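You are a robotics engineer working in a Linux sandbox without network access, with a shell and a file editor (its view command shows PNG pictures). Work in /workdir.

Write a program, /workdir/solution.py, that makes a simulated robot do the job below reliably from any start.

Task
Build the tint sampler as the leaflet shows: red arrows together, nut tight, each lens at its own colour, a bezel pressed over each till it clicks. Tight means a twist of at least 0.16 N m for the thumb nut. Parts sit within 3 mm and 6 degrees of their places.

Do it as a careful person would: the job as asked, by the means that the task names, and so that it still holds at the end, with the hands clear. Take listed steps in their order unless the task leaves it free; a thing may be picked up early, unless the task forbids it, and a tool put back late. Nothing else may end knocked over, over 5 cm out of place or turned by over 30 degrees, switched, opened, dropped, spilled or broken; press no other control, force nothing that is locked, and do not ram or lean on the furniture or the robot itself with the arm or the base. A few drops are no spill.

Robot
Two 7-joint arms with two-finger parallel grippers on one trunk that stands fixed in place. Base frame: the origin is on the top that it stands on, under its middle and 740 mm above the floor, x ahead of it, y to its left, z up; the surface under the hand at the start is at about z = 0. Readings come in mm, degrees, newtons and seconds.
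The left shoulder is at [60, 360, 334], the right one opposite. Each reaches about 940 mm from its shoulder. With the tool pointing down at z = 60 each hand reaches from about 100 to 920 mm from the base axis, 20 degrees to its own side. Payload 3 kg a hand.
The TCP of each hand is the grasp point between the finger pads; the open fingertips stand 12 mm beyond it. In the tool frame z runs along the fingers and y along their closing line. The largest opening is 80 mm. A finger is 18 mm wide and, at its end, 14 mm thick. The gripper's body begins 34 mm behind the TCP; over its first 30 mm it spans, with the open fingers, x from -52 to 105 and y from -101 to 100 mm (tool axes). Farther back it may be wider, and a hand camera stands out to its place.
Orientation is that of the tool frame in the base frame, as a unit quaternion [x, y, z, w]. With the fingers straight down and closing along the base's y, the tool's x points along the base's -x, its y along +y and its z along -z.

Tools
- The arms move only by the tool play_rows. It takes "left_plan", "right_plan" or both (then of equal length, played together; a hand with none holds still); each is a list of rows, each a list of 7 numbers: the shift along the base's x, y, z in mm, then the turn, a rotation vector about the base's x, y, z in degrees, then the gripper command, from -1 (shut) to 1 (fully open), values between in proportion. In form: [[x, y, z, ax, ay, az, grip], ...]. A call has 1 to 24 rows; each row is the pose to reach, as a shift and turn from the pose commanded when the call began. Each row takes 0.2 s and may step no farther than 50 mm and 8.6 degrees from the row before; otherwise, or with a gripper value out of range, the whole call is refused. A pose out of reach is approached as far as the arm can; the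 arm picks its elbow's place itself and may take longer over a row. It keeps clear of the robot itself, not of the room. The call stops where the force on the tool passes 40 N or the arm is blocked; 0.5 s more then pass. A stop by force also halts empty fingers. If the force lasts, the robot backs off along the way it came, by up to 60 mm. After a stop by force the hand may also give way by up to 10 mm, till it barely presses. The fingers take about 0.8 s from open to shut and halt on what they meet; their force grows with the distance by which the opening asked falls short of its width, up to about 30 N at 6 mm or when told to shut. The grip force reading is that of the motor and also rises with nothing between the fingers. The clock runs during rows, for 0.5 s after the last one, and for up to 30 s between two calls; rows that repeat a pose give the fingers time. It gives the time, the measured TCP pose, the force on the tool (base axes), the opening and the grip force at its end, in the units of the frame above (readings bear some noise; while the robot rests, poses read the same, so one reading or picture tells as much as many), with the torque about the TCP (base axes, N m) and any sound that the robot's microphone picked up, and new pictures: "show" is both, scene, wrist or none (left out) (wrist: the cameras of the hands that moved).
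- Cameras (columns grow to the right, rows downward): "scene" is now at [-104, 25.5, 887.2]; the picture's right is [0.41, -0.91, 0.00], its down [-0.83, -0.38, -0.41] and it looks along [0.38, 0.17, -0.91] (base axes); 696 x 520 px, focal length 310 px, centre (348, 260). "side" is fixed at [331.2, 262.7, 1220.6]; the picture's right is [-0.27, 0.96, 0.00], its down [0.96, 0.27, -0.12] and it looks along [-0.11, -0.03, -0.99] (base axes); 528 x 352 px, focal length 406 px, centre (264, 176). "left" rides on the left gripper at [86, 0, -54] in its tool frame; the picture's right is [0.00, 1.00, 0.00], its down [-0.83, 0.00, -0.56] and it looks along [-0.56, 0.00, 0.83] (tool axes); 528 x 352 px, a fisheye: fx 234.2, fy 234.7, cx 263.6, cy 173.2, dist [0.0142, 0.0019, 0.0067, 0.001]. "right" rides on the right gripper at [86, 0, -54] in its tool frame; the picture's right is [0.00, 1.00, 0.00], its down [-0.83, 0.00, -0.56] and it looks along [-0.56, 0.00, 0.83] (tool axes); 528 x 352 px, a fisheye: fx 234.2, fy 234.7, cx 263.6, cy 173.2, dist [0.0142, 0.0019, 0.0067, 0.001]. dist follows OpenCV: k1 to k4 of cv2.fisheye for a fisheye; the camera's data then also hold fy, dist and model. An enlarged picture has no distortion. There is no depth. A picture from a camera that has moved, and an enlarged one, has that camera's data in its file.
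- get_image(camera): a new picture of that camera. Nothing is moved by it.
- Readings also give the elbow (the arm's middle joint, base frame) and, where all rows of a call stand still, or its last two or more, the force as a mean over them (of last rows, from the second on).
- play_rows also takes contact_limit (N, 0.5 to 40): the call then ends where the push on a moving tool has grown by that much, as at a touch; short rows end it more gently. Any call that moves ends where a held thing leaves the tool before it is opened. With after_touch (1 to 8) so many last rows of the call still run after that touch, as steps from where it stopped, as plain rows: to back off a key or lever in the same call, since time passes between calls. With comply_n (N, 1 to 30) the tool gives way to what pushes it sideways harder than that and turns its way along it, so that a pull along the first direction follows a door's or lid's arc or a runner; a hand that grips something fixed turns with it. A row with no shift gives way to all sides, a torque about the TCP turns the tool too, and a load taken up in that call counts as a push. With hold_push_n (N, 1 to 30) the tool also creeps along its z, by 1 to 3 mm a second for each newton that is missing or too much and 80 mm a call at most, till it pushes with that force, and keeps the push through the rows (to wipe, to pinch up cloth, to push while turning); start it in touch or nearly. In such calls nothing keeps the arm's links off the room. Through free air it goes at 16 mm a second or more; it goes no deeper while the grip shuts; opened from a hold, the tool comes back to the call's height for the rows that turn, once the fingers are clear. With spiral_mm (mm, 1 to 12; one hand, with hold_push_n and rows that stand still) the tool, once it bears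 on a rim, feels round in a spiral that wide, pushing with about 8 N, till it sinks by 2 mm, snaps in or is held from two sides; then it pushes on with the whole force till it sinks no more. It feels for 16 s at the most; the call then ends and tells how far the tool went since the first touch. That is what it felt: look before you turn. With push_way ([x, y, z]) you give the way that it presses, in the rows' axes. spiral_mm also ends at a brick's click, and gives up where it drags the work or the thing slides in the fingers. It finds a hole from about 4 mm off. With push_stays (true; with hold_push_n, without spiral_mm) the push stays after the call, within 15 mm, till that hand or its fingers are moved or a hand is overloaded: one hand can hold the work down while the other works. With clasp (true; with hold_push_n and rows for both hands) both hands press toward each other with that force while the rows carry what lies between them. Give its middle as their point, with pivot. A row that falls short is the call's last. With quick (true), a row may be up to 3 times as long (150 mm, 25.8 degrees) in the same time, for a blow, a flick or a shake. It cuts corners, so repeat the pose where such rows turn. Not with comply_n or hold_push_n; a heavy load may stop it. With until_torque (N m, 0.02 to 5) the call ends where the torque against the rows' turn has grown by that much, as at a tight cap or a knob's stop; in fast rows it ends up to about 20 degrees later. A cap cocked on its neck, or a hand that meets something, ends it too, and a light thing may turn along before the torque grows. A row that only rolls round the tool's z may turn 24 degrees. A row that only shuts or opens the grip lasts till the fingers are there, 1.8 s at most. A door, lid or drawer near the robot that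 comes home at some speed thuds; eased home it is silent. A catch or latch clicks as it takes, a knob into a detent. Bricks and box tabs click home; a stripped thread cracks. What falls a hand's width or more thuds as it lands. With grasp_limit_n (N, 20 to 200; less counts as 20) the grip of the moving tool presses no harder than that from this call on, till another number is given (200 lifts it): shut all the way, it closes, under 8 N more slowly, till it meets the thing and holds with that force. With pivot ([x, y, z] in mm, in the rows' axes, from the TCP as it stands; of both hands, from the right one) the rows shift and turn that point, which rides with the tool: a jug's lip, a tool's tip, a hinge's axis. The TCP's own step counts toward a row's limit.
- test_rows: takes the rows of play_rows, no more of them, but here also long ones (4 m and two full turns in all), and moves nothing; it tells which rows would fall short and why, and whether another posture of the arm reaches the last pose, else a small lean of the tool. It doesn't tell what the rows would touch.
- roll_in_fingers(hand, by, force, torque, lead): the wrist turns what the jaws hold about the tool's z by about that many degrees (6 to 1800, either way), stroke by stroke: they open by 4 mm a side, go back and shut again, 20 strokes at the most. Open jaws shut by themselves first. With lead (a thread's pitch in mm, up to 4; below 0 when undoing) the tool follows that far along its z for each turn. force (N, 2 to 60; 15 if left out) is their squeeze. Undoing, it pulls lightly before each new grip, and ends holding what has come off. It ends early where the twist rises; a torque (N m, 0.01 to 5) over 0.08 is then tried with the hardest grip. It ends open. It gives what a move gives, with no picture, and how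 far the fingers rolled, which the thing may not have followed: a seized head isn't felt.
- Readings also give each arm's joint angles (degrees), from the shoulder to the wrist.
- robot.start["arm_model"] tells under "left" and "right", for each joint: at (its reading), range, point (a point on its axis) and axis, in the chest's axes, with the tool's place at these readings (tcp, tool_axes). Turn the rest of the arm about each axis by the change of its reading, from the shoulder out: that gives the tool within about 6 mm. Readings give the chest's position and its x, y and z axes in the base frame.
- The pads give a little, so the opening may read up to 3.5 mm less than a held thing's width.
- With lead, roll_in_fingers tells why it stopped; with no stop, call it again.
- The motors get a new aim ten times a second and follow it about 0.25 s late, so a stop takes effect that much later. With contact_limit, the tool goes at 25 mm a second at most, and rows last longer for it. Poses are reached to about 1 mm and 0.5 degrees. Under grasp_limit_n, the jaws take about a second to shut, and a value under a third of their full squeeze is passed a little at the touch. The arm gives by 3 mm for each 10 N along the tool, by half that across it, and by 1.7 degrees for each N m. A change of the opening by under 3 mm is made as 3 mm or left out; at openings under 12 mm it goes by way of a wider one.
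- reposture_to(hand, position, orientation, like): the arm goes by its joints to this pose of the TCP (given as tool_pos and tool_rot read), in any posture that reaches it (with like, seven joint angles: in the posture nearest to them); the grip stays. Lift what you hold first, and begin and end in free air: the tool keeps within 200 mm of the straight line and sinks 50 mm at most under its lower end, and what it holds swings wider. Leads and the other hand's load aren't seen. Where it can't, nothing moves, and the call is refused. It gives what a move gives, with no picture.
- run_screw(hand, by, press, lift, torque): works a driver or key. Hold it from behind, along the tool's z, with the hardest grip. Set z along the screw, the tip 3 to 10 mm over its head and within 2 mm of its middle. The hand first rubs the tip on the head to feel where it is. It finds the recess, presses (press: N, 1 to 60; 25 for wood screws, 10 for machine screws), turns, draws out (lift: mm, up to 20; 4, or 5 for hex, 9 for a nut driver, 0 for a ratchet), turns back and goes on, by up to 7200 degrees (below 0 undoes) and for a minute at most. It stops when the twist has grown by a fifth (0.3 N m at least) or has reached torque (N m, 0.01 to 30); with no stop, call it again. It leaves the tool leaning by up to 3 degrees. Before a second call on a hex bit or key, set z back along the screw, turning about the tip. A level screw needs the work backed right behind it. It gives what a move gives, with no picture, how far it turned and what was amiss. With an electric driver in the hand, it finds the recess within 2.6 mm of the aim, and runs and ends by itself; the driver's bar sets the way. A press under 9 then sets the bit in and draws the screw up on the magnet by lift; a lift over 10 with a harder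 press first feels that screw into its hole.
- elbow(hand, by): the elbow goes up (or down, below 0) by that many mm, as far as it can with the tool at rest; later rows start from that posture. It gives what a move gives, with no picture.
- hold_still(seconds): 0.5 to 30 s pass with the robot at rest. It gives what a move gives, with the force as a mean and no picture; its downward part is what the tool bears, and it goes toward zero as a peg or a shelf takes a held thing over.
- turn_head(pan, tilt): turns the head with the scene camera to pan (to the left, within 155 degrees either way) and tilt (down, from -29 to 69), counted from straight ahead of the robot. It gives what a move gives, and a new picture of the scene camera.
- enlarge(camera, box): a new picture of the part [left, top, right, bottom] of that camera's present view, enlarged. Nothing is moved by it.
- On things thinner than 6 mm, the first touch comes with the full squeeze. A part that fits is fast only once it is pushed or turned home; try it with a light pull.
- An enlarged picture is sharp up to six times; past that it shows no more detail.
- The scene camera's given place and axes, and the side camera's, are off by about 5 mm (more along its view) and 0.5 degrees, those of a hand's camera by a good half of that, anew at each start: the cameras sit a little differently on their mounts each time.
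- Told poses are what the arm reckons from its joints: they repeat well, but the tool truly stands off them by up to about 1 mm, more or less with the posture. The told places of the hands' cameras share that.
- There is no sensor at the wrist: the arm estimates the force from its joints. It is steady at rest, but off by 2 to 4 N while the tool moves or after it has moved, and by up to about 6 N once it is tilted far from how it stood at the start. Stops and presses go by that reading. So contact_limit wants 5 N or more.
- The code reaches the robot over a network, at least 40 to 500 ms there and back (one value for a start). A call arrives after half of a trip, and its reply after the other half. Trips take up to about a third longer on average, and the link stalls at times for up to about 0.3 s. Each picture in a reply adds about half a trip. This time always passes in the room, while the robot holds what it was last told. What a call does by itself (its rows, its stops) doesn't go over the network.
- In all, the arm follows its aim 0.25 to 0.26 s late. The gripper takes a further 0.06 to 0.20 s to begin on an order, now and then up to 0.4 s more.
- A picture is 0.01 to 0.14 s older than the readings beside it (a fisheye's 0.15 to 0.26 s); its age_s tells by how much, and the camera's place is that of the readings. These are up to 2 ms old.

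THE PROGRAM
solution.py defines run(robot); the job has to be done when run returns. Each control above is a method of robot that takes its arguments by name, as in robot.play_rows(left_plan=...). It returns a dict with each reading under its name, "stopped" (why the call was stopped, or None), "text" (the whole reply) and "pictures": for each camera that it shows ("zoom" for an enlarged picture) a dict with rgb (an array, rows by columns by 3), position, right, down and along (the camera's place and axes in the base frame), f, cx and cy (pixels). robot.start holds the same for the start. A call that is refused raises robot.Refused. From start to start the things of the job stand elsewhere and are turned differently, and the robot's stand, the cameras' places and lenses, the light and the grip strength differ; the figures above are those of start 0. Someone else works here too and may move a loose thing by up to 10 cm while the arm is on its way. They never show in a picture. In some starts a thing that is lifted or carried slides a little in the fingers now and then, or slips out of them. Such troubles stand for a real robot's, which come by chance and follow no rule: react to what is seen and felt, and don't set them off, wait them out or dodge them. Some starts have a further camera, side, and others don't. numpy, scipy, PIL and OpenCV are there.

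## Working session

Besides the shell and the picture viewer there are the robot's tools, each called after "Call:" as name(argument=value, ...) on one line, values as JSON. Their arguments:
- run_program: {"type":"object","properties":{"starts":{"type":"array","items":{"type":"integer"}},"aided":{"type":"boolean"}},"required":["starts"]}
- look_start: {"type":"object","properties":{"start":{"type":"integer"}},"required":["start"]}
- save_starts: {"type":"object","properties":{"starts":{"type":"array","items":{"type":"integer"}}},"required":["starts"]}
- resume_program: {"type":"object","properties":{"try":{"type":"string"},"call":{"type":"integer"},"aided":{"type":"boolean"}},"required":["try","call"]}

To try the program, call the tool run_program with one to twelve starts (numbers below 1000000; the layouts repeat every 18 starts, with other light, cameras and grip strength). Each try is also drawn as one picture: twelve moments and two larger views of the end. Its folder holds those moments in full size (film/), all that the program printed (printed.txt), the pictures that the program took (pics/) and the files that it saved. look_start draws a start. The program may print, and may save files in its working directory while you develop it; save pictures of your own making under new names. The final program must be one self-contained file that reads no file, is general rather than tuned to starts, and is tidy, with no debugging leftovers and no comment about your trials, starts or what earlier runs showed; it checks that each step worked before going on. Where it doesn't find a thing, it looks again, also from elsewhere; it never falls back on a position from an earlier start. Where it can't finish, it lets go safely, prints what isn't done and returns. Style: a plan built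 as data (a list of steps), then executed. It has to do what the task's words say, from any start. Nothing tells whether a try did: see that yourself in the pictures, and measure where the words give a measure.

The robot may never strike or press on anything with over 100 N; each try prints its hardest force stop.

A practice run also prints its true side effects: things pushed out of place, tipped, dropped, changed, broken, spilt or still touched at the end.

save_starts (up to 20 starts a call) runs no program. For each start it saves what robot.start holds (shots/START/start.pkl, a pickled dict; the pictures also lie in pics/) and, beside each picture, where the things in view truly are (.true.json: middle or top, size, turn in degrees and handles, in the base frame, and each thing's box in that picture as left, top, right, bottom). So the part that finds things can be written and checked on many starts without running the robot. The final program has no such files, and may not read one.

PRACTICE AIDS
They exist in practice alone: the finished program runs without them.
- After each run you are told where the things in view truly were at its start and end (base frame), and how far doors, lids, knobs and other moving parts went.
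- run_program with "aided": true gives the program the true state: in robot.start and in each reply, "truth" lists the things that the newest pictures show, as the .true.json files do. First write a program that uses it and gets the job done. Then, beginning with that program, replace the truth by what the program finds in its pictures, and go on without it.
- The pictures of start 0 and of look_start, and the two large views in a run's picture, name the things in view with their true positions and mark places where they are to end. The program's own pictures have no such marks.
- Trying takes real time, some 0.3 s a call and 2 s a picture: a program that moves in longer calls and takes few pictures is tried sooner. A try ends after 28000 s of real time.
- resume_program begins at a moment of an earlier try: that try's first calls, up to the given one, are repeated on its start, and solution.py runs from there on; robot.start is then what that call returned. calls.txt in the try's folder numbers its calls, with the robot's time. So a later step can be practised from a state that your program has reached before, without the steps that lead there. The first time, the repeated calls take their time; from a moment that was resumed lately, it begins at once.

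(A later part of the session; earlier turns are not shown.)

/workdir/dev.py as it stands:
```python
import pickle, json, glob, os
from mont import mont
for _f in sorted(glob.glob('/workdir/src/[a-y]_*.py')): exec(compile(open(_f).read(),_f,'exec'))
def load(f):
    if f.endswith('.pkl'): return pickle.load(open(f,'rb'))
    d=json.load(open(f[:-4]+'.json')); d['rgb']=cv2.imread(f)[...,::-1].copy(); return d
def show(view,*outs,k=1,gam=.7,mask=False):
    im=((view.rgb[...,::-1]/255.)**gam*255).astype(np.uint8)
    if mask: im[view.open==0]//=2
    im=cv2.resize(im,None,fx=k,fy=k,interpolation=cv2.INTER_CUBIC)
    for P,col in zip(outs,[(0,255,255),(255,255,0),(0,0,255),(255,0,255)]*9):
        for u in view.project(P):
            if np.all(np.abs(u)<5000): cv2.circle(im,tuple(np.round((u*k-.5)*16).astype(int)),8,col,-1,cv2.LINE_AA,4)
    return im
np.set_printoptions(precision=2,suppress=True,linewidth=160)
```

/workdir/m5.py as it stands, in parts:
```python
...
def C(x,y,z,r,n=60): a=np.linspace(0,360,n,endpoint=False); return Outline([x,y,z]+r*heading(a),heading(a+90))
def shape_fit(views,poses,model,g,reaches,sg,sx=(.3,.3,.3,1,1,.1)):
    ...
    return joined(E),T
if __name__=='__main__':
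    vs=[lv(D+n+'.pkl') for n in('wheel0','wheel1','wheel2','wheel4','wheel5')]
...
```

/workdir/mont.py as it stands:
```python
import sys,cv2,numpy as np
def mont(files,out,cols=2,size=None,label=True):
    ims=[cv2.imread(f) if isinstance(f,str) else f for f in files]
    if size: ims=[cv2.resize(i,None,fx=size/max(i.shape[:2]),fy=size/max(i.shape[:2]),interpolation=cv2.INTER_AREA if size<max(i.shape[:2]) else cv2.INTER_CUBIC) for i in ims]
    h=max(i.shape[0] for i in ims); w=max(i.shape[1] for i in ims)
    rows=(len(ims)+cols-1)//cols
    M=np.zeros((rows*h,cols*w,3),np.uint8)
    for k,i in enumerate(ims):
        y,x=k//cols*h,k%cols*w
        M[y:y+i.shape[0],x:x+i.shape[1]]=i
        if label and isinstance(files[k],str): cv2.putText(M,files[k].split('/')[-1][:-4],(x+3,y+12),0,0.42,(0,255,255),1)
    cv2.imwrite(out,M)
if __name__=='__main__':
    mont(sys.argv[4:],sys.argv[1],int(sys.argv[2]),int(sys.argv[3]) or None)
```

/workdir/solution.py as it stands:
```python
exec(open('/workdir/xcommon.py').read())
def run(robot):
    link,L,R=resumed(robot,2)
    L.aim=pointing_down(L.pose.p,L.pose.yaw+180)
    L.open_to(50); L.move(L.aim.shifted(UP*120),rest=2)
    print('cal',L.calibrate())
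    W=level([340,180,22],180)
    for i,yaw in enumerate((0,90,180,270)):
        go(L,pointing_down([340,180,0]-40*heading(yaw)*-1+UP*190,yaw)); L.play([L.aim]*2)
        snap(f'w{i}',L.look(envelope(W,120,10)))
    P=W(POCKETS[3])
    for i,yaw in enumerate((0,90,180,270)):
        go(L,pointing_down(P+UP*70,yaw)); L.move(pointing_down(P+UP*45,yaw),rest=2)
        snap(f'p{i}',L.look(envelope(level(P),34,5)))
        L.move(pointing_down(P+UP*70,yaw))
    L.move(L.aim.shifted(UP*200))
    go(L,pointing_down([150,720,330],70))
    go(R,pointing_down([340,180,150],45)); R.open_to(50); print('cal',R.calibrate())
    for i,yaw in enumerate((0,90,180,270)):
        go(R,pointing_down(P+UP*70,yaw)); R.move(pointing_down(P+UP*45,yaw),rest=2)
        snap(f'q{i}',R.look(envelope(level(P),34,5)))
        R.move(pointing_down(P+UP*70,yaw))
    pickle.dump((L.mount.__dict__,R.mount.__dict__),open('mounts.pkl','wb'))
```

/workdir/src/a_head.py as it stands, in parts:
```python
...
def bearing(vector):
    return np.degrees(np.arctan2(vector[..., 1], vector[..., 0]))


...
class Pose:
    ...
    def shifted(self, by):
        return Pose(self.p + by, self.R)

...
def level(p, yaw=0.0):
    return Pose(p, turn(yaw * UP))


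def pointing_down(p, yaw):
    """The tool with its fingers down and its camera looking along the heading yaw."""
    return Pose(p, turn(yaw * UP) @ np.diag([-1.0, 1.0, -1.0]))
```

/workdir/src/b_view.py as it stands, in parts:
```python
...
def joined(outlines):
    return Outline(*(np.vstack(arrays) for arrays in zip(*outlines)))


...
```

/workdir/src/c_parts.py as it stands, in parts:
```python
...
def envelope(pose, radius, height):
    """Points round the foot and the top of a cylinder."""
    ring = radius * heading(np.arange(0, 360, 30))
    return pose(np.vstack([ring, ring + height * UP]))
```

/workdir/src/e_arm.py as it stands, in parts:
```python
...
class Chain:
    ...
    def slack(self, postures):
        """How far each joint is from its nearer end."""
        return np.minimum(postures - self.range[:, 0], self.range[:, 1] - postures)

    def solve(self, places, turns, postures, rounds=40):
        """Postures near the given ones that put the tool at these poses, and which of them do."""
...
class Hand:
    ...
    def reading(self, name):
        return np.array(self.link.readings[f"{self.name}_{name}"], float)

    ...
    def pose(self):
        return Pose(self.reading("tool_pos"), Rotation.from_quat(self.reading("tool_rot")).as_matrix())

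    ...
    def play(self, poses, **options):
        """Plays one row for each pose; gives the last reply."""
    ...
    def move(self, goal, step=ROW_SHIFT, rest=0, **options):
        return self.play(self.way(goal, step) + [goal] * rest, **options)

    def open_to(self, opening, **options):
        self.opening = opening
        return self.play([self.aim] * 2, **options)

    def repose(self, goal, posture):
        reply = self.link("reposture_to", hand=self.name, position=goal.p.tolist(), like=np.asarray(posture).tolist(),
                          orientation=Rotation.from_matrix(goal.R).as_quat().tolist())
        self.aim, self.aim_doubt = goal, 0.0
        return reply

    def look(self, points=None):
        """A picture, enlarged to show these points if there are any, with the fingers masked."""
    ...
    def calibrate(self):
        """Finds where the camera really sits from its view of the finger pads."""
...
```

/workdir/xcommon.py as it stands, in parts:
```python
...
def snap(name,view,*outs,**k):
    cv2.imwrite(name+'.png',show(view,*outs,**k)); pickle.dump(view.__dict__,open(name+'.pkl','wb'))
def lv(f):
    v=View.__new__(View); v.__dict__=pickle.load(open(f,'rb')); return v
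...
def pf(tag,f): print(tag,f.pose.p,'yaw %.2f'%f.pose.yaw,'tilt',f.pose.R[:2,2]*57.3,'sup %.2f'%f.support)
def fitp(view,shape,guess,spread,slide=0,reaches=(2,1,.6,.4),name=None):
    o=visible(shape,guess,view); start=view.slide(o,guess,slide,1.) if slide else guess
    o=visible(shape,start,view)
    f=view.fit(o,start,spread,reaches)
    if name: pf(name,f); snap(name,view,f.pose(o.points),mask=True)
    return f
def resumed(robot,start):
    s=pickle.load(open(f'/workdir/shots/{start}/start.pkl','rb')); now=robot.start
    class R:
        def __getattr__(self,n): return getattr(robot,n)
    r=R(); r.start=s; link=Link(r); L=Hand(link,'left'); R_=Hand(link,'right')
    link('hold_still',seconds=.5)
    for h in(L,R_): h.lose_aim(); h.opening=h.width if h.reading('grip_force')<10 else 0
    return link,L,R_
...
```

Call:
resume_program(try="007_start2", call=76)

```text
start 2: the program crashed; ended at 155 s after 5 calls; force stops 0; side effects: none; picture: runs/008_start2/film.png
truly, at the start (base frame, mm): sampler foot middle [340.0, 180.0, 29.0], turned -90.0 degrees; lens wheel middle [403.0, 507.0, 12.0], turned 179.0 degrees; tinted lens disc middle [300.0, -85.0, 23.0], turned -90.0 degrees; tinted lens disc middle [227.0, -151.0, 23.0], turned -88.0 degrees; tinted lens disc middle [301.0, -226.0, 23.0], turned -88.0 degrees; tinted lens disc middle [238.0, -11.0, 23.0], turned -113.0 degrees; tinted lens disc middle [227.0, -228.0, 23.0], turned -94.0 degrees; tinted lens disc middle [296.0, -158.0, 23.0], turned -81.0 degrees; tinted lens disc middle [230.0, -85.0, 23.0], turned -99.0 degrees; tinted lens disc middle [300.0, -15.0, 23.0], turned -90.0 degrees; thumb nut middle [455.0, 336.0, 8.0], turned -85.0 degrees; bezel ring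 middle [399.0, 6.0, 5.0], turned -5.0 degrees; bezel ring middle [129.0, 68.0, 5.0], turned -114.0 degrees; bezel ring middle [401.0, -324.0, 5.0], turned 94.0 degrees; bezel ring middle [399.0, -107.0, 5.0], turned 165.0 degrees; bezel ring middle [490.0, -15.0, 5.0], turned 155.0 degrees
truly, at the end (base frame, mm): sampler foot middle [340.0, 180.0, 29.0], turned -90.0 degrees; lens wheel middle [340.0, 180.0, 34.0], turned -91.0 degrees; tinted lens disc middle [300.0, -85.0, 23.0], turned -90.0 degrees; tinted lens disc middle [227.0, -151.0, 23.0], turned -88.0 degrees; tinted lens disc middle [301.0, -226.0, 23.0], turned -88.0 degrees; tinted lens disc middle [238.0, -11.0, 23.0], turned -113.0 degrees; tinted lens disc middle [227.0, -228.0, 23.0], turned -94.0 degrees; tinted lens disc middle [296.0, -158.0, 23.0], turned -81.0 degrees; tinted lens disc middle [230.0, -85.0, 23.0], turned -99.0 degrees; tinted lens disc middle [300.0, -15.0, 23.0], turned -90.0 degrees; thumb nut middle [340.0, 180.0, 54.0], turned -101.0 degrees; bezel ring middle [399.0, 6.0, 5.0], turned -5.0 degrees; bezel ring middle [129.0, 68.0, 5.0], turned -114.0 degrees; bezel ring middle [401.0, -324.0, 5.0], turned 94.0 degrees; bezel ring middle [399.0, -107.0, 5.0], turned 165.0 degrees; bezel ring middle [490.0, -15.0, 5.0], turned 155.0 degrees
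cal 0.77
Traceback (most recent call last):
  File "solution.py", line 9, in run
    go(L,pointing_down([340,180,0]-40*heading(yaw)*-1+UP*190,yaw)); L.play([L.aim]*2)
    ~~^^^^^^^^^^^^^^^^^^^^^^^^^^^^^^^^^^^^^^^^^^^^^^^^^^^^^^^^^^^^
  File "<string>", line 11, in go
  File "/workdir/src/e_arm.py", line 149, in repose
    reply = self.link("reposture_to", hand=self.name, position=goal.p.tolist(), like=np.asarray(posture).tolist(),
  File "/workdir/src/e_arm.py", line 66, in __call__
    reply = getattr(self.robot, control)(**arguments)
Refused: it found no way there; nothing moved
```

```bash
cd /workdir; cat runs/006_start2/solution.py; cat runs/006_start2/printed.txt | cut -c1-220; cat runs/008_start2/calls.txt | tail -6
```

```text
exec(open('/workdir/xcommon.py').read())
def run(robot):
    link=Link(robot); L=Hand(link,'left'); R=Hand(link,'right')
    go(L,pointing_down([400,500,200],0))
    go(R,pointing_down([340,180,85],60)); R.move(R.aim,rest=2)
    print('cal',R.calibrate(),R.mount.p,R.told_mount.p)
    foot=level([340,180,0],180)
    fitp(R.look(envelope(foot,125,22)),SHAPES['foot'],foot,[3,3,2,.3,.3,.1],4,name='footR')
    snap('postR',R.look(envelope(foot.shifted(20*UP),15,40)))
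    go(R,pointing_down([400,-150,250],0))
    go(L,pointing_down([340,180,85],-60)); L.move(L.aim,rest=2)
    print('cal',L.calibrate(),L.mount.p,L.told_mount.p)
    foot=fitp(L.look(envelope(foot,125,22)),SHAPES['foot'],foot,[3,3,2,.3,.3,.1],4,name='footL').pose
    snap('postL',L.look(envelope(foot.shifted(20*UP),15,40)))
    L.move(L.aim.shifted(50*UP))
    wheel=level([403,507,0],89)
    go(L,pointing_down([403,507,130],-70)); L.move(L.aim,rest=2)
    wheel=fitp(L.look(envelope(wheel,112,8)),SHAPES['wheel'],wheel,[3,3,2,.3,.3,2],4,name='wheel0').pose
    L.opening=55; L.move(pointing_down(wheel.p*[1,1,0]+60*UP,-70),rest=2)
    wheel=fitp(L.look(envelope(wheel,70,8)),SHAPES['wheel'],wheel,[3,3,2,.3,.3,2],name='wheel1').pose
    st(L,'down',L.move(pointing_down(wheel.p+20*UP,-70),20,contact_limit=8))
    st(L,'shut',L.open_to(0)); held=L.pose.inverse()@wheel
    st(L,'lift',L.move(L.aim.shifted(75*UP),20,rest=2))
    goal=level(foot.p*[1,1,0]+75*UP,180)@held.inverse()
    st(L,'over',L.move(goal,30,rest=3))
    v=L.look(envelope(L.pose@held,60,8)); f=fitp(v,SHAPES['wheel'],v.tool@held,[2,2,2,2,2,2],name='wheel2'); held=v.tool.inverse()@f.pose; print(held.p)
    goal=level(foot.p*[1,1,0]+62*UP,180)@held.inverse()
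    st(L,'pre',L.move(goal,10,rest=1))
    st(L,'ins',L.move(goal.shifted(-41*UP),2,contact_limit=10))
    v=L.look(envelope(L.pose@held,60,8)); f=fitp(v,SHAPES['wheel'],v.tool@held,[2,2,2,2,2,2],name='wheel3')
    st(L,'open',L.open_to(50)); L.move(L.aim.shifted(60*UP),rest=2)
    wheel=level(foot.p+22*UP,180)
    wheel=fitp(L.look(envelope(wheel,112,8)),SHAPES['wheel'],wheel,[3,3,2,.3,.3,2],name='wheel4').pose
    nut=level([455,336,0]); go(L,pointing_down([455,336,100],0)); L.move(pointing_down([455,336,55],0),rest=2)
    nut=fitp(L.look(envelope(nut,25,15)),SHAPES['nut'],nut,[3,3,1,.3,.3,.1],4,name='nut0').pose
    L.move(pointing_down(nut.p+17*UP,0),20,contact_limit=8); st(L,'shut',L.open_to(0)); held=L.pose.inverse()@nut
    L.move(L.aim.shifted(85*UP)); go(L,pointing_down(wheel.p+85*UP,-30)); L.move(L.aim,rest=2)
    v=L.look(envelope(L.pose@held,25,15)); f=fitp(v,SHAPES['nut'],v.tool@held,[2,1,2,2,2,.1],name='nut1'); held=v.tool.inverse()@f.pose; print(held.p)
    v=L.look(envelope(wheel,60,8)); v.hide(envelope(v.tool@held,16,15)); wheel=fitp(v,SHAPES['wheel'],wheel,[3,3,2,.3,.3,2],name='wheel5').pose
    goal=pointing_down(wheel.p+(STUD_TOP-FOOT_TOP+3)*UP-L.aim.R@held.p,-30)
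    st(L,'pre',L.move(goal,10,rest=1))
    st(L,'touch',L.move(goal.shifted(-10*UP),.7,contact_limit=6))
    snap('nut2',L.look(envelope(L.pose@held,25,15)))
    for i in range(4):
        r=link('roll_in_fingers',hand='left',by=1080,lead=1.25,force=15,torque=0.22); st(L,'roll',r)
        snap(f'nut3_{i}',L.look(envelope(L.pose@held,40,15)))
        if 'twist' in r['text']: break
go dt=2.5 dq=52 likeerr=1 t 2.5 at [399.6 499.9 200.3] e [-0.4 -0.1  0.3] F [-0.6 -0.4 -0.4] Tz 0.36 w 80.0 
go dt=2.9 dq=38 likeerr=1 t 5.4 at [339.6 179.9  85.4] e [-0.4 -0.1  0.4] F [-0.2 -0.4  0.3] Tz 0.01 w 80.0 
cal 0.98 [ 86.98   0.34 -53.33] [ 84.31  -0.1  -53.73]
footR [340.11 178.06   0.54] yaw -180.00 tilt [ 0.07 -0.1 ] sup 1.00
go dt=4.9 dq=52 likeerr=1 t 11.6 at [ 400.8 -150.4  250.1] e [ 0.8 -0.4  0.1] F [-0.3  1.2  0.2] Tz 0.03 w 80.0 
go dt=2.6 dq=55 likeerr=6 t 14.2 at [339.6 180.1  84.3] e [-0.4  0.1 -0.7] F [ 1.5  3.4 -0.4] Tz 0.25 w 80.0 
cal 0.87 [ 83.99  -2.02 -54.18] [ 84.9   -0.36 -53.7 ]
footL [340.32 182.02   1.32] yaw 180.00 tilt [-0.01 -0.14] sup 1.00
go dt=2.7 dq=57 likeerr=2 t 21.0 at [403.2 507.2 130.1] e [0.2 0.2 0.1] F [ 0.4  0.4 -0.1] Tz 0.04 w 80.0 
wheel0 [403.85 510.73   2.1 ] yaw 88.94 tilt [ 0.06 -0.19] sup 0.53
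wheel1 [404.11 509.38   1.22] yaw 88.88 tilt [ 0.08 -0.28] sup 0.37
down t 27.9 at [404.1 509.2  21.4] e [-0.01 -0.18  0.18] F [-0.2  0.8  0.1] Tz 0.49 w 55.0 
shut t 29.6 at [404.  509.   21.3] e [-0.11 -0.38  0.08] F [-0.3 -0.3 -0.2] Tz 0.45 w 33.5 
lift t 31.5 at [403.3 509.5  96.1] e [-0.81  0.12 -0.12] F [ 1.1  0.6 -2.1] Tz 0.04 w 33.5 
over t 35.4 at [340.3 181.6  94.7] e [-0.31 -0.28 -0.38] F [-1.2  0.9 -2.9] Tz 0.29 w 33.5 
wheel2 [340.1  181.39  74.97] yaw 179.47 tilt [-0.1   0.47] sup 0.21
[ 0.27  0.34 19.7 ]
pre t 37.3 at [340.1 181.4  81.3] e [-0.54 -0.22 -0.4 ] F [ 0.1  2.  -2.4] Tz 0.35 w 33.5 
ins t 40.2 at [340.5 181.5  66.3] e [0. 0. 0.] F [-1.8  0.3 -3.1] Tz 0.25 w 33.5 {'stopped': "stopped in row 11 (left hand): the force on the tool changed by as much as was asked; the commanded pose now lies on the row's
wheel3 [340.15 181.99  46.61] yaw 179.87 tilt [0.13 0.11] sup 0.26
open t 42.2 at [340.6 181.4  66.3] e [ 0.1 -0.1  0. ] F [-1.1  1.  -1.9] Tz 0.23 w 49.5 
wheel4 [340.24 181.86  23.13] yaw 179.93 tilt [ 0.01 -0.  ] sup 0.22
go dt=2.8 dq=58 likeerr=3 t 46.6 at [455.  336.3  99.8] e [ 0.   0.3 -0.2] F [ 1.   0.1 -1.7] Tz 0.18 w 49.5 
nut0 [455.79 335.05  -0.57] yaw -0.00 tilt [0.07 0.01] sup 0.35
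shut t 52.4 at [455.6 335.2  16.3] e [-0.19  0.15 -0.13] F [0.  0.4 0.8] Tz 0.44 w 28.9 
go dt=2.2 dq=43 likeerr=1 t 55.7 at [339.8 181.8 108.4] e [-0.44 -0.06  0.27] F [ 0.5 -0.1 -1.6] Tz 0.14 w 28.9 
nut1 [339.99 182.62  92.63] yaw -30.01 tilt [ 0.4  -0.21] sup 0.34
[ 0.38 -0.   15.83]
wheel5 [339.83 180.57  22.92] yaw 179.30 tilt [ 0.03 -0.06] sup 0.50
pre t 59.8 at [339.6 180.5  77.9] e [-0.56  0.12  0.15] F [ 0.7 -0.7  0.4] Tz 0.08 w 28.9 
touch t 63.1 at [339.8 179.6  70.3] e [0. 0. 0.] F [ 1.  -2.2 -1.1] Tz 0.27 w 28.9 {'stopped': "stopped in row 12 (left hand): the force on the tool changed by as much as was asked; the commanded pose now lies on the row
roll t 104.9 at [324.4 188.4  67. ] e [-15.4   8.8  -3.3] F [-1.7  4.9  1.9] Tz 0.14 w 28.5 {'stopped': 'the force on the tool passed its limit at 52 N (the readings are from after the stop); the commanded pose is now th
roll t 109.8 at [315.8 199.5  69.2] e [-24.   19.9  -1.1] F [ -0.5   1.1 -16.9] Tz 0.22 w 28.5 {'stopped': 'the force on the tool passed its limit at 68 N (the readings are from after the stop); the commanded pose is now
roll t 172.5 at [323.9 200.6  63.1] e [-15.9  21.   -7.2] F [-0.2  1.4  0.2] Tz 0.16 w 44.9 {'stops so far': '2, the hardest at 68 N', 'fingers rolled': 920.0, 'strokes': 6}
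roll t 229.6 at [320.3 201.5  61.6] e [-19.5  21.9  -8.7] F [-0.4  0.3  0.9] Tz 0.19 w 44.9 {'stopped': 'the twist at the wrist rose to the torque asked for', 'stops so far': '2, the hardest at 68 N', 'fingers rolled': 5
75 148.8 s play_rows
76 149.1 s enlarge
77 150.5 s hold_still
78 151.9 s play_rows
79 153.7 s play_rows
80 153.9 s enlarge
```

View /workdir/runs/008_start2/film.png

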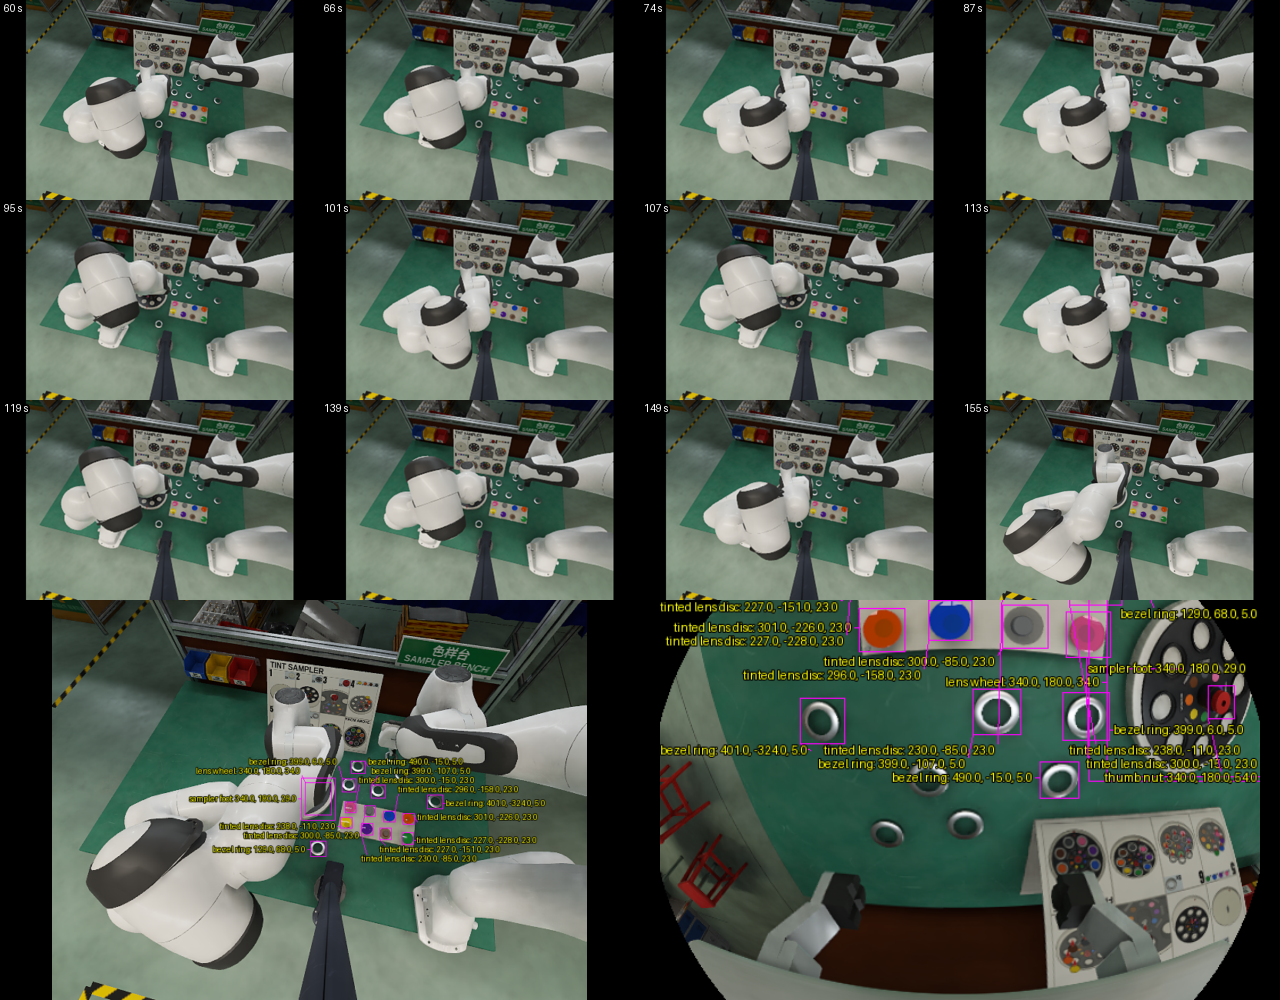

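```bash
cd /workdir; python3 - <<'EOF'
from dev import *
s=load('shots/2/start.pkl')
for n in('left','right'):
    m=s['arm_model'][n]
    for k in m: print(n,k,np.array(m[k]).tolist())
EOF
cat > solution.py <<'EOF'
exec(open('/workdir/xcommon.py').read())
def canon(h,goal):
    b=bearing(goal.p-h.chain.shoulder)
    seeds=np.tile(np.array([0,0,0,120,0,60,0.]),(6,1)); seeds[:,0]=[b,b,b,-b,-b,-b]; seeds[:,6]=[-150,-45,60]*2
    Q,ok=h.chain.solve(np.tile(goal.p,(6,1)),np.tile(goal.R,(6,1,1)),seeds)
    k=np.argmax(ok*1000+np.minimum(h.chain.slack(Q)[:,6],30)-np.abs(Q[:,2])); return Q[k]
def run(robot):
    link,L,R=resumed(robot,2)
    print(L.posture,L.pose.p,L.pose.yaw+180)
    goal=pointing_down([380,180,190],0); q=canon(L,goal); print(q)
    try: L.repose(goal,q); print('ok',L.posture)
    except Exception as e: print(e); L.move(goal); print(L.posture)
    for p,y in (([340,180,190],0),([340,180,70],0),([340,180,190],0),([340,180,70],0),([340,180,190],-90),([340,180,70],-90),([340,180,190],-90),([340,180,190],-180),([340,180,70],-180),([340,180,190],-180),([450,400,190],-90),([450,400,90],0),([450,400,190],0),([300,500,190],0),([300,500,190],90),([340,180,190],0)):
        t=link.readings['time_s']; r=L.move(pointing_down(p,y)); print(p,y,L.posture,L.reading('elbow'),'%.1f'%(r['time_s']-t),r['stopped'])
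EOF
```

```text
left at [9.87, 15.28, 5.15, 108.14, -1.7, 56.67, 15.66]
left range [[-164.0, 164.0], [-99.0, 99.0], [-164.0, 164.0], [6.0, 174.0], [-164.0, 164.0], [-33.0, 179.0], [-209.0, 119.0]]
left point [[60.0, 360.0, 0.0], [60.0, 360.0, 0.0], [142.1, 345.7, 304.9], [218.9, 324.8, 283.2], [571.9, 227.8, 141.0], [571.9, 227.8, 141.0], [656.6, 204.0, 33.9]]
left axis [[0.0, 0.0, -1.0], [0.1714, 0.9852, 0.0], [-0.2597, 0.0452, -0.9646], [0.2561, 0.9664, -0.0237], [-0.804, 0.2265, 0.5498], [0.2719, 0.9623, 0.0011], [0.0002, -0.0012, 1.0]]
left slides [False, False, False, False, False, False, False]
left tcp [656.5, 204.1, -66.1]
left tool_axes [[-1.0, 0.0021, 0.0002], [0.0021, 1.0, 0.0012], [-0.0002, 0.0012, -1.0]]
right at [10.63, -0.48, 4.59, 120.1, 0.02, 60.46, 15.2]
right range [[-164.0, 164.0], [-99.0, 99.0], [-164.0, 164.0], [6.0, 174.0], [-164.0, 164.0], [-33.0, 179.0], [-209.0, 119.0]]
right point [[60.0, -360.0, 0.0], [60.0, -360.0, 0.0], [57.4, -360.5, 316.0], [137.0, -338.8, 316.7], [498.5, -240.6, 198.6], [498.5, -240.6, 198.6], [583.3, -217.6, 91.5]]
right axis [[0.0, 0.0, 1.0], [-0.1845, 0.9828, 0.0], [-0.0082, -0.0015, 1.0], [-0.2625, 0.9649, -0.0007], [0.8388, 0.2279, -0.4944], [-0.2624, 0.965, -0.0004], [-0.0013, -0.0007, -1.0]]
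right slides [False, False, False, False, False, False, False]
right tcp [583.1, -217.6, -8.5]
right tool_axes [[-1.0, -0.0003, 0.0013], [-0.0003, 1.0, -0.0007], [-0.0013, -0.0007, -1.0]]
```

Call:
resume_program(try="008_start2", call=80)

```text
start 2: the program ran to its end; ended at 194 s after 18 calls; force stops 0; side effects: none; picture: runs/009_start2/film.png
truly, at the start (base frame, mm): sampler foot middle [340.0, 180.0, 29.0], turned -90.0 degrees; lens wheel middle [403.0, 507.0, 12.0], turned 179.0 degrees; tinted lens disc middle [300.0, -85.0, 23.0], turned -90.0 degrees; tinted lens disc middle [227.0, -151.0, 23.0], turned -88.0 degrees; tinted lens disc middle [301.0, -226.0, 23.0], turned -88.0 degrees; tinted lens disc middle [238.0, -11.0, 23.0], turned -113.0 degrees; tinted lens disc middle [227.0, -228.0, 23.0], turned -94.0 degrees; tinted lens disc middle [296.0, -158.0, 23.0], turned -81.0 degrees; tinted lens disc middle [230.0, -85.0, 23.0], turned -99.0 degrees; tinted lens disc middle [300.0, -15.0, 23.0], turned -90.0 degrees; thumb nut middle [455.0, 336.0, 8.0], turned -85.0 degrees; bezel ring middle [399.0, 6.0, 5.0], turned -5.0 degrees; bezel ring middle [129.0, 68.0, 5.0], turned -114.0 degrees; bezel ring middle [401.0, -324.0, 5.0], turned 94.0 degrees; bezel ring middle [399.0, -107.0, 5.0], turned 165.0 degrees; bezel ring middle [490.0, -15.0, 5.0], turned 155.0 degrees
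truly, at the end (base frame, mm): sampler foot middle [340.0, 180.0, 29.0], turned -90.0 degrees; lens wheel middle [340.0, 180.0, 34.0], turned -91.0 degrees; tinted lens disc middle [300.0, -85.0, 23.0], turned -90.0 degrees; tinted lens disc middle [227.0, -151.0, 23.0], turned -88.0 degrees; tinted lens disc middle [301.0, -226.0, 23.0], turned -88.0 degrees; tinted lens disc middle [238.0, -11.0, 23.0], turned -113.0 degrees; tinted lens disc middle [227.0, -228.0, 23.0], turned -94.0 degrees; tinted lens disc middle [296.0, -158.0, 23.0], turned -81.0 degrees; tinted lens disc middle [230.0, -85.0, 23.0], turned -99.0 degrees; tinted lens disc middle [300.0, -15.0, 23.0], turned -90.0 degrees; thumb nut middle [340.0, 180.0, 54.0], turned -101.0 degrees; bezel ring middle [399.0, 6.0, 5.0], turned -5.0 degrees; bezel ring middle [129.0, 68.0, 5.0], turned -114.0 degrees; bezel ring middle [401.0, -324.0, 5.0], turned 94.0 degrees; bezel ring middle [399.0, -107.0, 5.0], turned 165.0 degrees; bezel ring middle [490.0, -15.0, 5.0], turned 155.0 degrees
[ 150.8   52.7 -108.5  162.1   60.4   60.   -56.9] [339.3 179.2 182.7] 312.6101000634205
[ 30.73 -16.8   -1.5  161.01  -0.74  35.78  29.9 ]
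ok [ 30.3 -16.8  -1.  161.   -0.6  35.9  29.8]
[340, 180, 190] 0 [ 31.7 -23.5   1.1 167.1   0.6  36.4  32.4] [ 17.1 385.  656.9] 1.0 None
[340, 180, 70] 0 [ 30.7   3.8   1.8 167.1  -0.5   9.2  33.1] [148.  305.1 644. ] 1.4 None
[340, 180, 190] 0 [ 30.7 -23.6   2.5 167.    1.6  36.5  31.7] [ 13.9 383.1 656.9] 1.3 None
[340, 180, 70] 0 [ 29.3   3.9   3.2 167.1  -1.2   9.2  33.7] [148. 305. 644.] 1.5 None
[340, 180, 190] -90 [ 39.6 -23.6  -8.3 166.9  -5.1  36.7 -54. ] [ 28.  402.1 656. ] 3.1 None
[340, 180, 70] -90 [ 41.8   3.9  -8.1 167.2   3.5   8.8 -59.7] [144.9 299.9 644.1] 1.4 None
[340, 180, 190] -90 [ 40.1 -23.7  -8.7 167.   -6.   36.4 -52.9] [ 28.  403.  656.1] 1.4 None
[340, 180, 190] -180 [  54.9  -25.5  -26.   166.6  -18.    37.7 -134.6] [ 49.9 436.9 651. ] 3.1 None
[340, 180, 70] -180 [  64.3    4.6  -27.7  166.9   14.1    9.2 -157.2] [137.1 288.1 643.1] 1.8 None
[340, 180, 190] -180 [  54.7  -25.4  -25.9  166.5  -17.9   37.8 -134.5] [ 50.  437.  650.9] 1.5 None
[450, 400, 190] -90 [ 24.4 -14.3 -32.2 156.3 -12.8  36.7 -86.5] [ 69.  404.  656.9] 3.3 None
[450, 400, 90] 0 [ 21.5   6.5 -25.3 157.1   9.7  17.2 -12.6] [175.  351.9 640. ] 3.2 None
[450, 400, 190] 0 [ 22.1 -13.8 -29.6 156.3 -11.5  36.4   2.5] [ 70.2 400.  658.1] 2.2 None
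[300, 500, 190] 0 [  4.3 -45.2 -45.8 173.7 -41.8  49.7  -1.6] [-119.1  433.   598. ] 2.1 None
[300, 500, 190] 90 [  3.8 -44.9 -45.2 173.7 -41.1  49.6  87.9] [-118.1  431.1  598.9] 3.9 None
[340, 180, 190] 0 [ 27.1 -66.2 -63.  173.9 -60.7  68.9  97. ] [-150.   550.   495.9] 1.2 None
```

```bash
cd /workdir; cat >> xcommon.py <<'EOF'
def canon(h,goal):
    b=bearing(goal.p-h.chain.shoulder)
    seeds=np.tile(np.array([0,0,0,120,0,60,0.]),(6,1)); seeds[:,0]=[b,b,b,-b,-b,-b]; seeds[:,6]=[-150,-45,60]*2
    Q,ok=h.chain.solve(np.tile(goal.p,(6,1)),np.tile(goal.R,(6,1,1)),seeds)
    k=np.argmax(ok*1000+np.minimum(h.chain.slack(Q)[:,6],30)-np.abs(Q[:,2])); return Q[k]
def go(h,goal):
    try: h.repose(goal,canon(h,goal))
    except Exception as e: print('REFUSED',e,h.posture,canon(h,goal)); r=h.move(goal); print(r['text'][:300])
EOF
cat > solution.py <<'EOF'
exec(open('/workdir/xcommon.py').read())
def run(robot):
    link,L,R=resumed(robot,2)
    go(L,pointing_down([360,180,190],0)); L.move(pointing_down([340,180,110],0),rest=2)
    print('cal',L.calibrate(),L.mount.p)
    W=level([340,180,22],180)
    for i,yaw in enumerate((0,90,180,270)):
        go(L,pointing_down([340,180,170],yaw)); L.play([L.aim]*2)
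        snap(f'w{i}',L.look(envelope(W,120,10)))
    P=W(POCKETS[3])
    for i,yaw in enumerate((0,90,180,270)):
        go(L,pointing_down(P+UP*85,yaw)); L.move(pointing_down(P+UP*45,yaw),rest=2)
        snap(f'p{i}',L.look(envelope(level(P),34,5)))
        L.move(pointing_down(P+UP*85,yaw))
    L.move(L.aim.shifted(UP*150))
    go(L,pointing_down([150,720,330],70))
    go(R,pointing_down([340,180,110],45)); R.open_to(50); print('cal',R.calibrate(),R.mount.p)
    for i,yaw in enumerate((0,90,180,270)):
        go(R,pointing_down(P+UP*85,yaw)); R.move(pointing_down(P+UP*45,yaw),rest=2)
        snap(f'q{i}',R.look(envelope(level(P),34,5)))
        R.move(pointing_down(P+UP*85,yaw))
    pickle.dump((L.mount.__dict__,R.mount.__dict__),open('mounts.pkl','wb'))
EOF
```

```text
(no output)
```

Call:
resume_program(try="008_start2", call=80)

```text
start 2: the program ran to its end; ended at 244 s after 53 calls; force stops 0; side effects: none; picture: runs/010_start2/film.png
truly, at the start (base frame, mm): sampler foot middle [340.0, 180.0, 29.0], turned -90.0 degrees; lens wheel middle [403.0, 507.0, 12.0], turned 179.0 degrees; tinted lens disc middle [300.0, -85.0, 23.0], turned -90.0 degrees; tinted lens disc middle [227.0, -151.0, 23.0], turned -88.0 degrees; tinted lens disc middle [301.0, -226.0, 23.0], turned -88.0 degrees; tinted lens disc middle [238.0, -11.0, 23.0], turned -113.0 degrees; tinted lens disc middle [227.0, -228.0, 23.0], turned -94.0 degrees; tinted lens disc middle [296.0, -158.0, 23.0], turned -81.0 degrees; tinted lens disc middle [230.0, -85.0, 23.0], turned -99.0 degrees; tinted lens disc middle [300.0, -15.0, 23.0], turned -90.0 degrees; thumb nut middle [455.0, 336.0, 8.0], turned -85.0 degrees; bezel ring middle [399.0, 6.0, 5.0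], turned -5.0 degrees; bezel ring middle [129.0, 68.0, 5.0], turned -114.0 degrees; bezel ring middle [401.0, -324.0, 5.0], turned 94.0 degrees; bezel ring middle [399.0, -107.0, 5.0], turned 165.0 degrees; bezel ring middle [490.0, -15.0, 5.0], turned 155.0 degrees
truly, at the end (base frame, mm): sampler foot middle [340.0, 180.0, 29.0], turned -90.0 degrees; lens wheel middle [340.0, 180.0, 34.0], turned -91.0 degrees; tinted lens disc middle [300.0, -85.0, 23.0], turned -90.0 degrees; tinted lens disc middle [227.0, -151.0, 23.0], turned -88.0 degrees; tinted lens disc middle [301.0, -226.0, 23.0], turned -88.0 degrees; tinted lens disc middle [238.0, -11.0, 23.0], turned -113.0 degrees; tinted lens disc middle [227.0, -228.0, 23.0], turned -94.0 degrees; tinted lens disc middle [296.0, -158.0, 23.0], turned -81.0 degrees; tinted lens disc middle [230.0, -85.0, 23.0], turned -99.0 degrees; tinted lens disc middle [300.0, -15.0, 23.0], turned -90.0 degrees; thumb nut middle [340.0, 180.0, 54.0], turned -101.0 degrees; bezel ring middle [399.0, 6.0, 5.0], turned -5.0 degrees; bezel ring middle [129.0, 68.0, 5.0], turned -114.0 degrees; bezel ring middle [401.0, -324.0, 5.0], turned 94.0 degrees; bezel ring middle [399.0, -107.0, 5.0], turned 165.0 degrees; bezel ring middle [490.0, -15.0, 5.0], turned 155.0 degrees
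cal 0.9 [ 84.01  -2.02 -54.23]
cal 1.0 [ 86.78   0.41 -53.27]
```

```bash
cd /workdir/runs/010_start2; python3 ../../mont.py ../../v/a.png 4 400 w0.png w1.png w2.png w3.png p0.png p1.png p2.png p3.png q0.png q1.png q2.png q3.png
```

```text
(no output)
```

View /workdir/v/a.png

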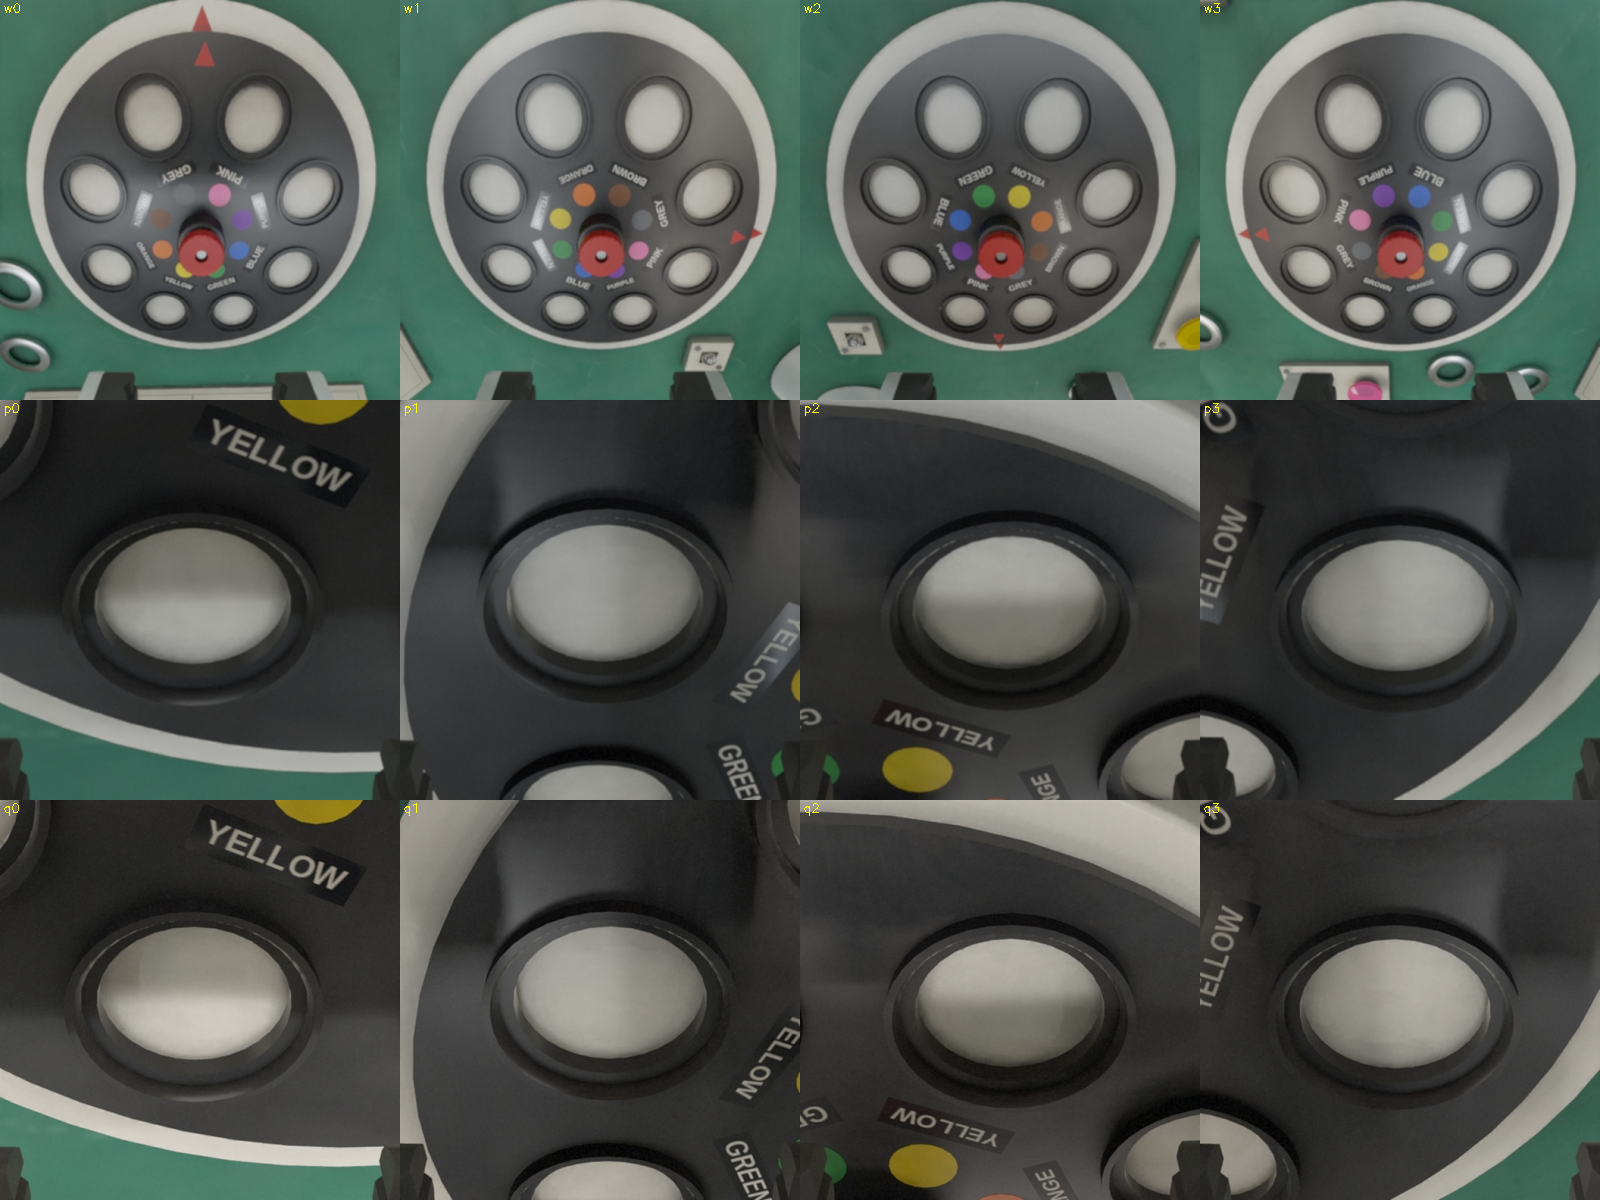

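```bash
cd /workdir; cat > m7.py <<'EOF'
src=open('m5.py').read(); exec(src[:src.index("if __name__")])
D='runs/010_start2/'
W=level([340,180,22],179.3); P=W(POCKETS[3])
def pm(g):
    rh,zp,ri,ro,zr=g
    return joined([C(0,0,0,rh,90),C(0,0,zp,rh,90),C(0,0,zr,ri,90),C(0,0,zr,ro,90),C(0,0,zp,ro,90),C(0,0,zp,ri,90)]),[(0,0,rh,ro,0,zp),(0,0,ri,ro,zp,zr)]
for t in 'pq':
    vs=[lv(D+f'{t}{i}.pkl') for i in range(4)]
    ps=[]
    for v in vs:
        o,T=pm([17.3,4,20.5,23,8]); sh=Shape(o,T,23,8)
        f=fitp(v,sh,level(P-4*UP),[1,1,1,.1,.1,.01],4,(1,.6,.4)); ps.append(f.pose); pf(t,f)
    ims=shape_fit(vs,ps,pm,[17.3,4,20.5,23,8],[.7,.6,.5,.4,.3],np.array([1,1,1,1,1.]),sx=(.3,.3,.3,3,3,3))
    for v,p in zip(vs,ps): print(v.tool.p-p.p)
    v=vs[1]; 
    cv2.imwrite(f'v/{t}.png',np.hstack([show(v,k=1.7,gam=.5),cv2.resize(ims[1],None,fx=1.7,fy=1.7)]))
EOF
python3 m7.py
```

```text
p [411.22 147.5   21.25] yaw 0.00 tilt [ 0.01 -0.01] sup 0.29
p [413.59 144.65  21.71] yaw 0.00 tilt [-0.  0.] sup 0.25
p [416.79 147.43  21.06] yaw 0.00 tilt [-0.01  0.  ] sup 0.24
p [414.04 148.31  22.01] yaw -0.00 tilt [-0. -0.] sup 0.24
g [17.59  3.78 20.48 22.93  8.3 ] 0.5442086417159762
    [410.93 147.69  21.37] [1.31 0.73 0.  ]
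    [413.64 144.15  21.8 ] [-0.65 -0.78 -0.  ]
    [415.   147.18  18.45] [-0.1   1.51  0.  ]
    [414.67 148.77  22.52] [ 0.59  0.06 -0.  ]
[ 2.4   1.57 49.98]
[ 1.37  3.63 49.64]
[-0.29  1.52 50.35]
[ 1.36  1.75 48.65]
q [410.77 147.49  21.75] yaw -0.00 tilt [0.01 0.  ] sup 0.29
q [414.55 146.21  23.02] yaw 0.00 tilt [ 0.02 -0.01] sup 0.50
q [415.9  148.36  21.83] yaw 0.00 tilt [0.01 0.  ] sup 0.31
q [414.46 150.43  22.5 ] yaw 0.00 tilt [ 0.02 -0.  ] sup 0.49
g [17.41  3.96 21.18 22.73  7.47] 0.24768295090731574
    [410.7  147.55  21.45] [-0.54  0.7  -0.  ]
    [414.53 146.46  22.73] [-0.08  0.23  0.  ]
    [416.47 148.32  22.76] [-0.05 -0.05 -0.  ]
    [414.41 150.27  22.29] [0.16 0.03 0.  ]
[ 3.15  2.2  50.03]
[ 0.98  1.65 48.13]
[ 1.6   1.18 49.28]
[ 1.16  0.96 48.36]
```

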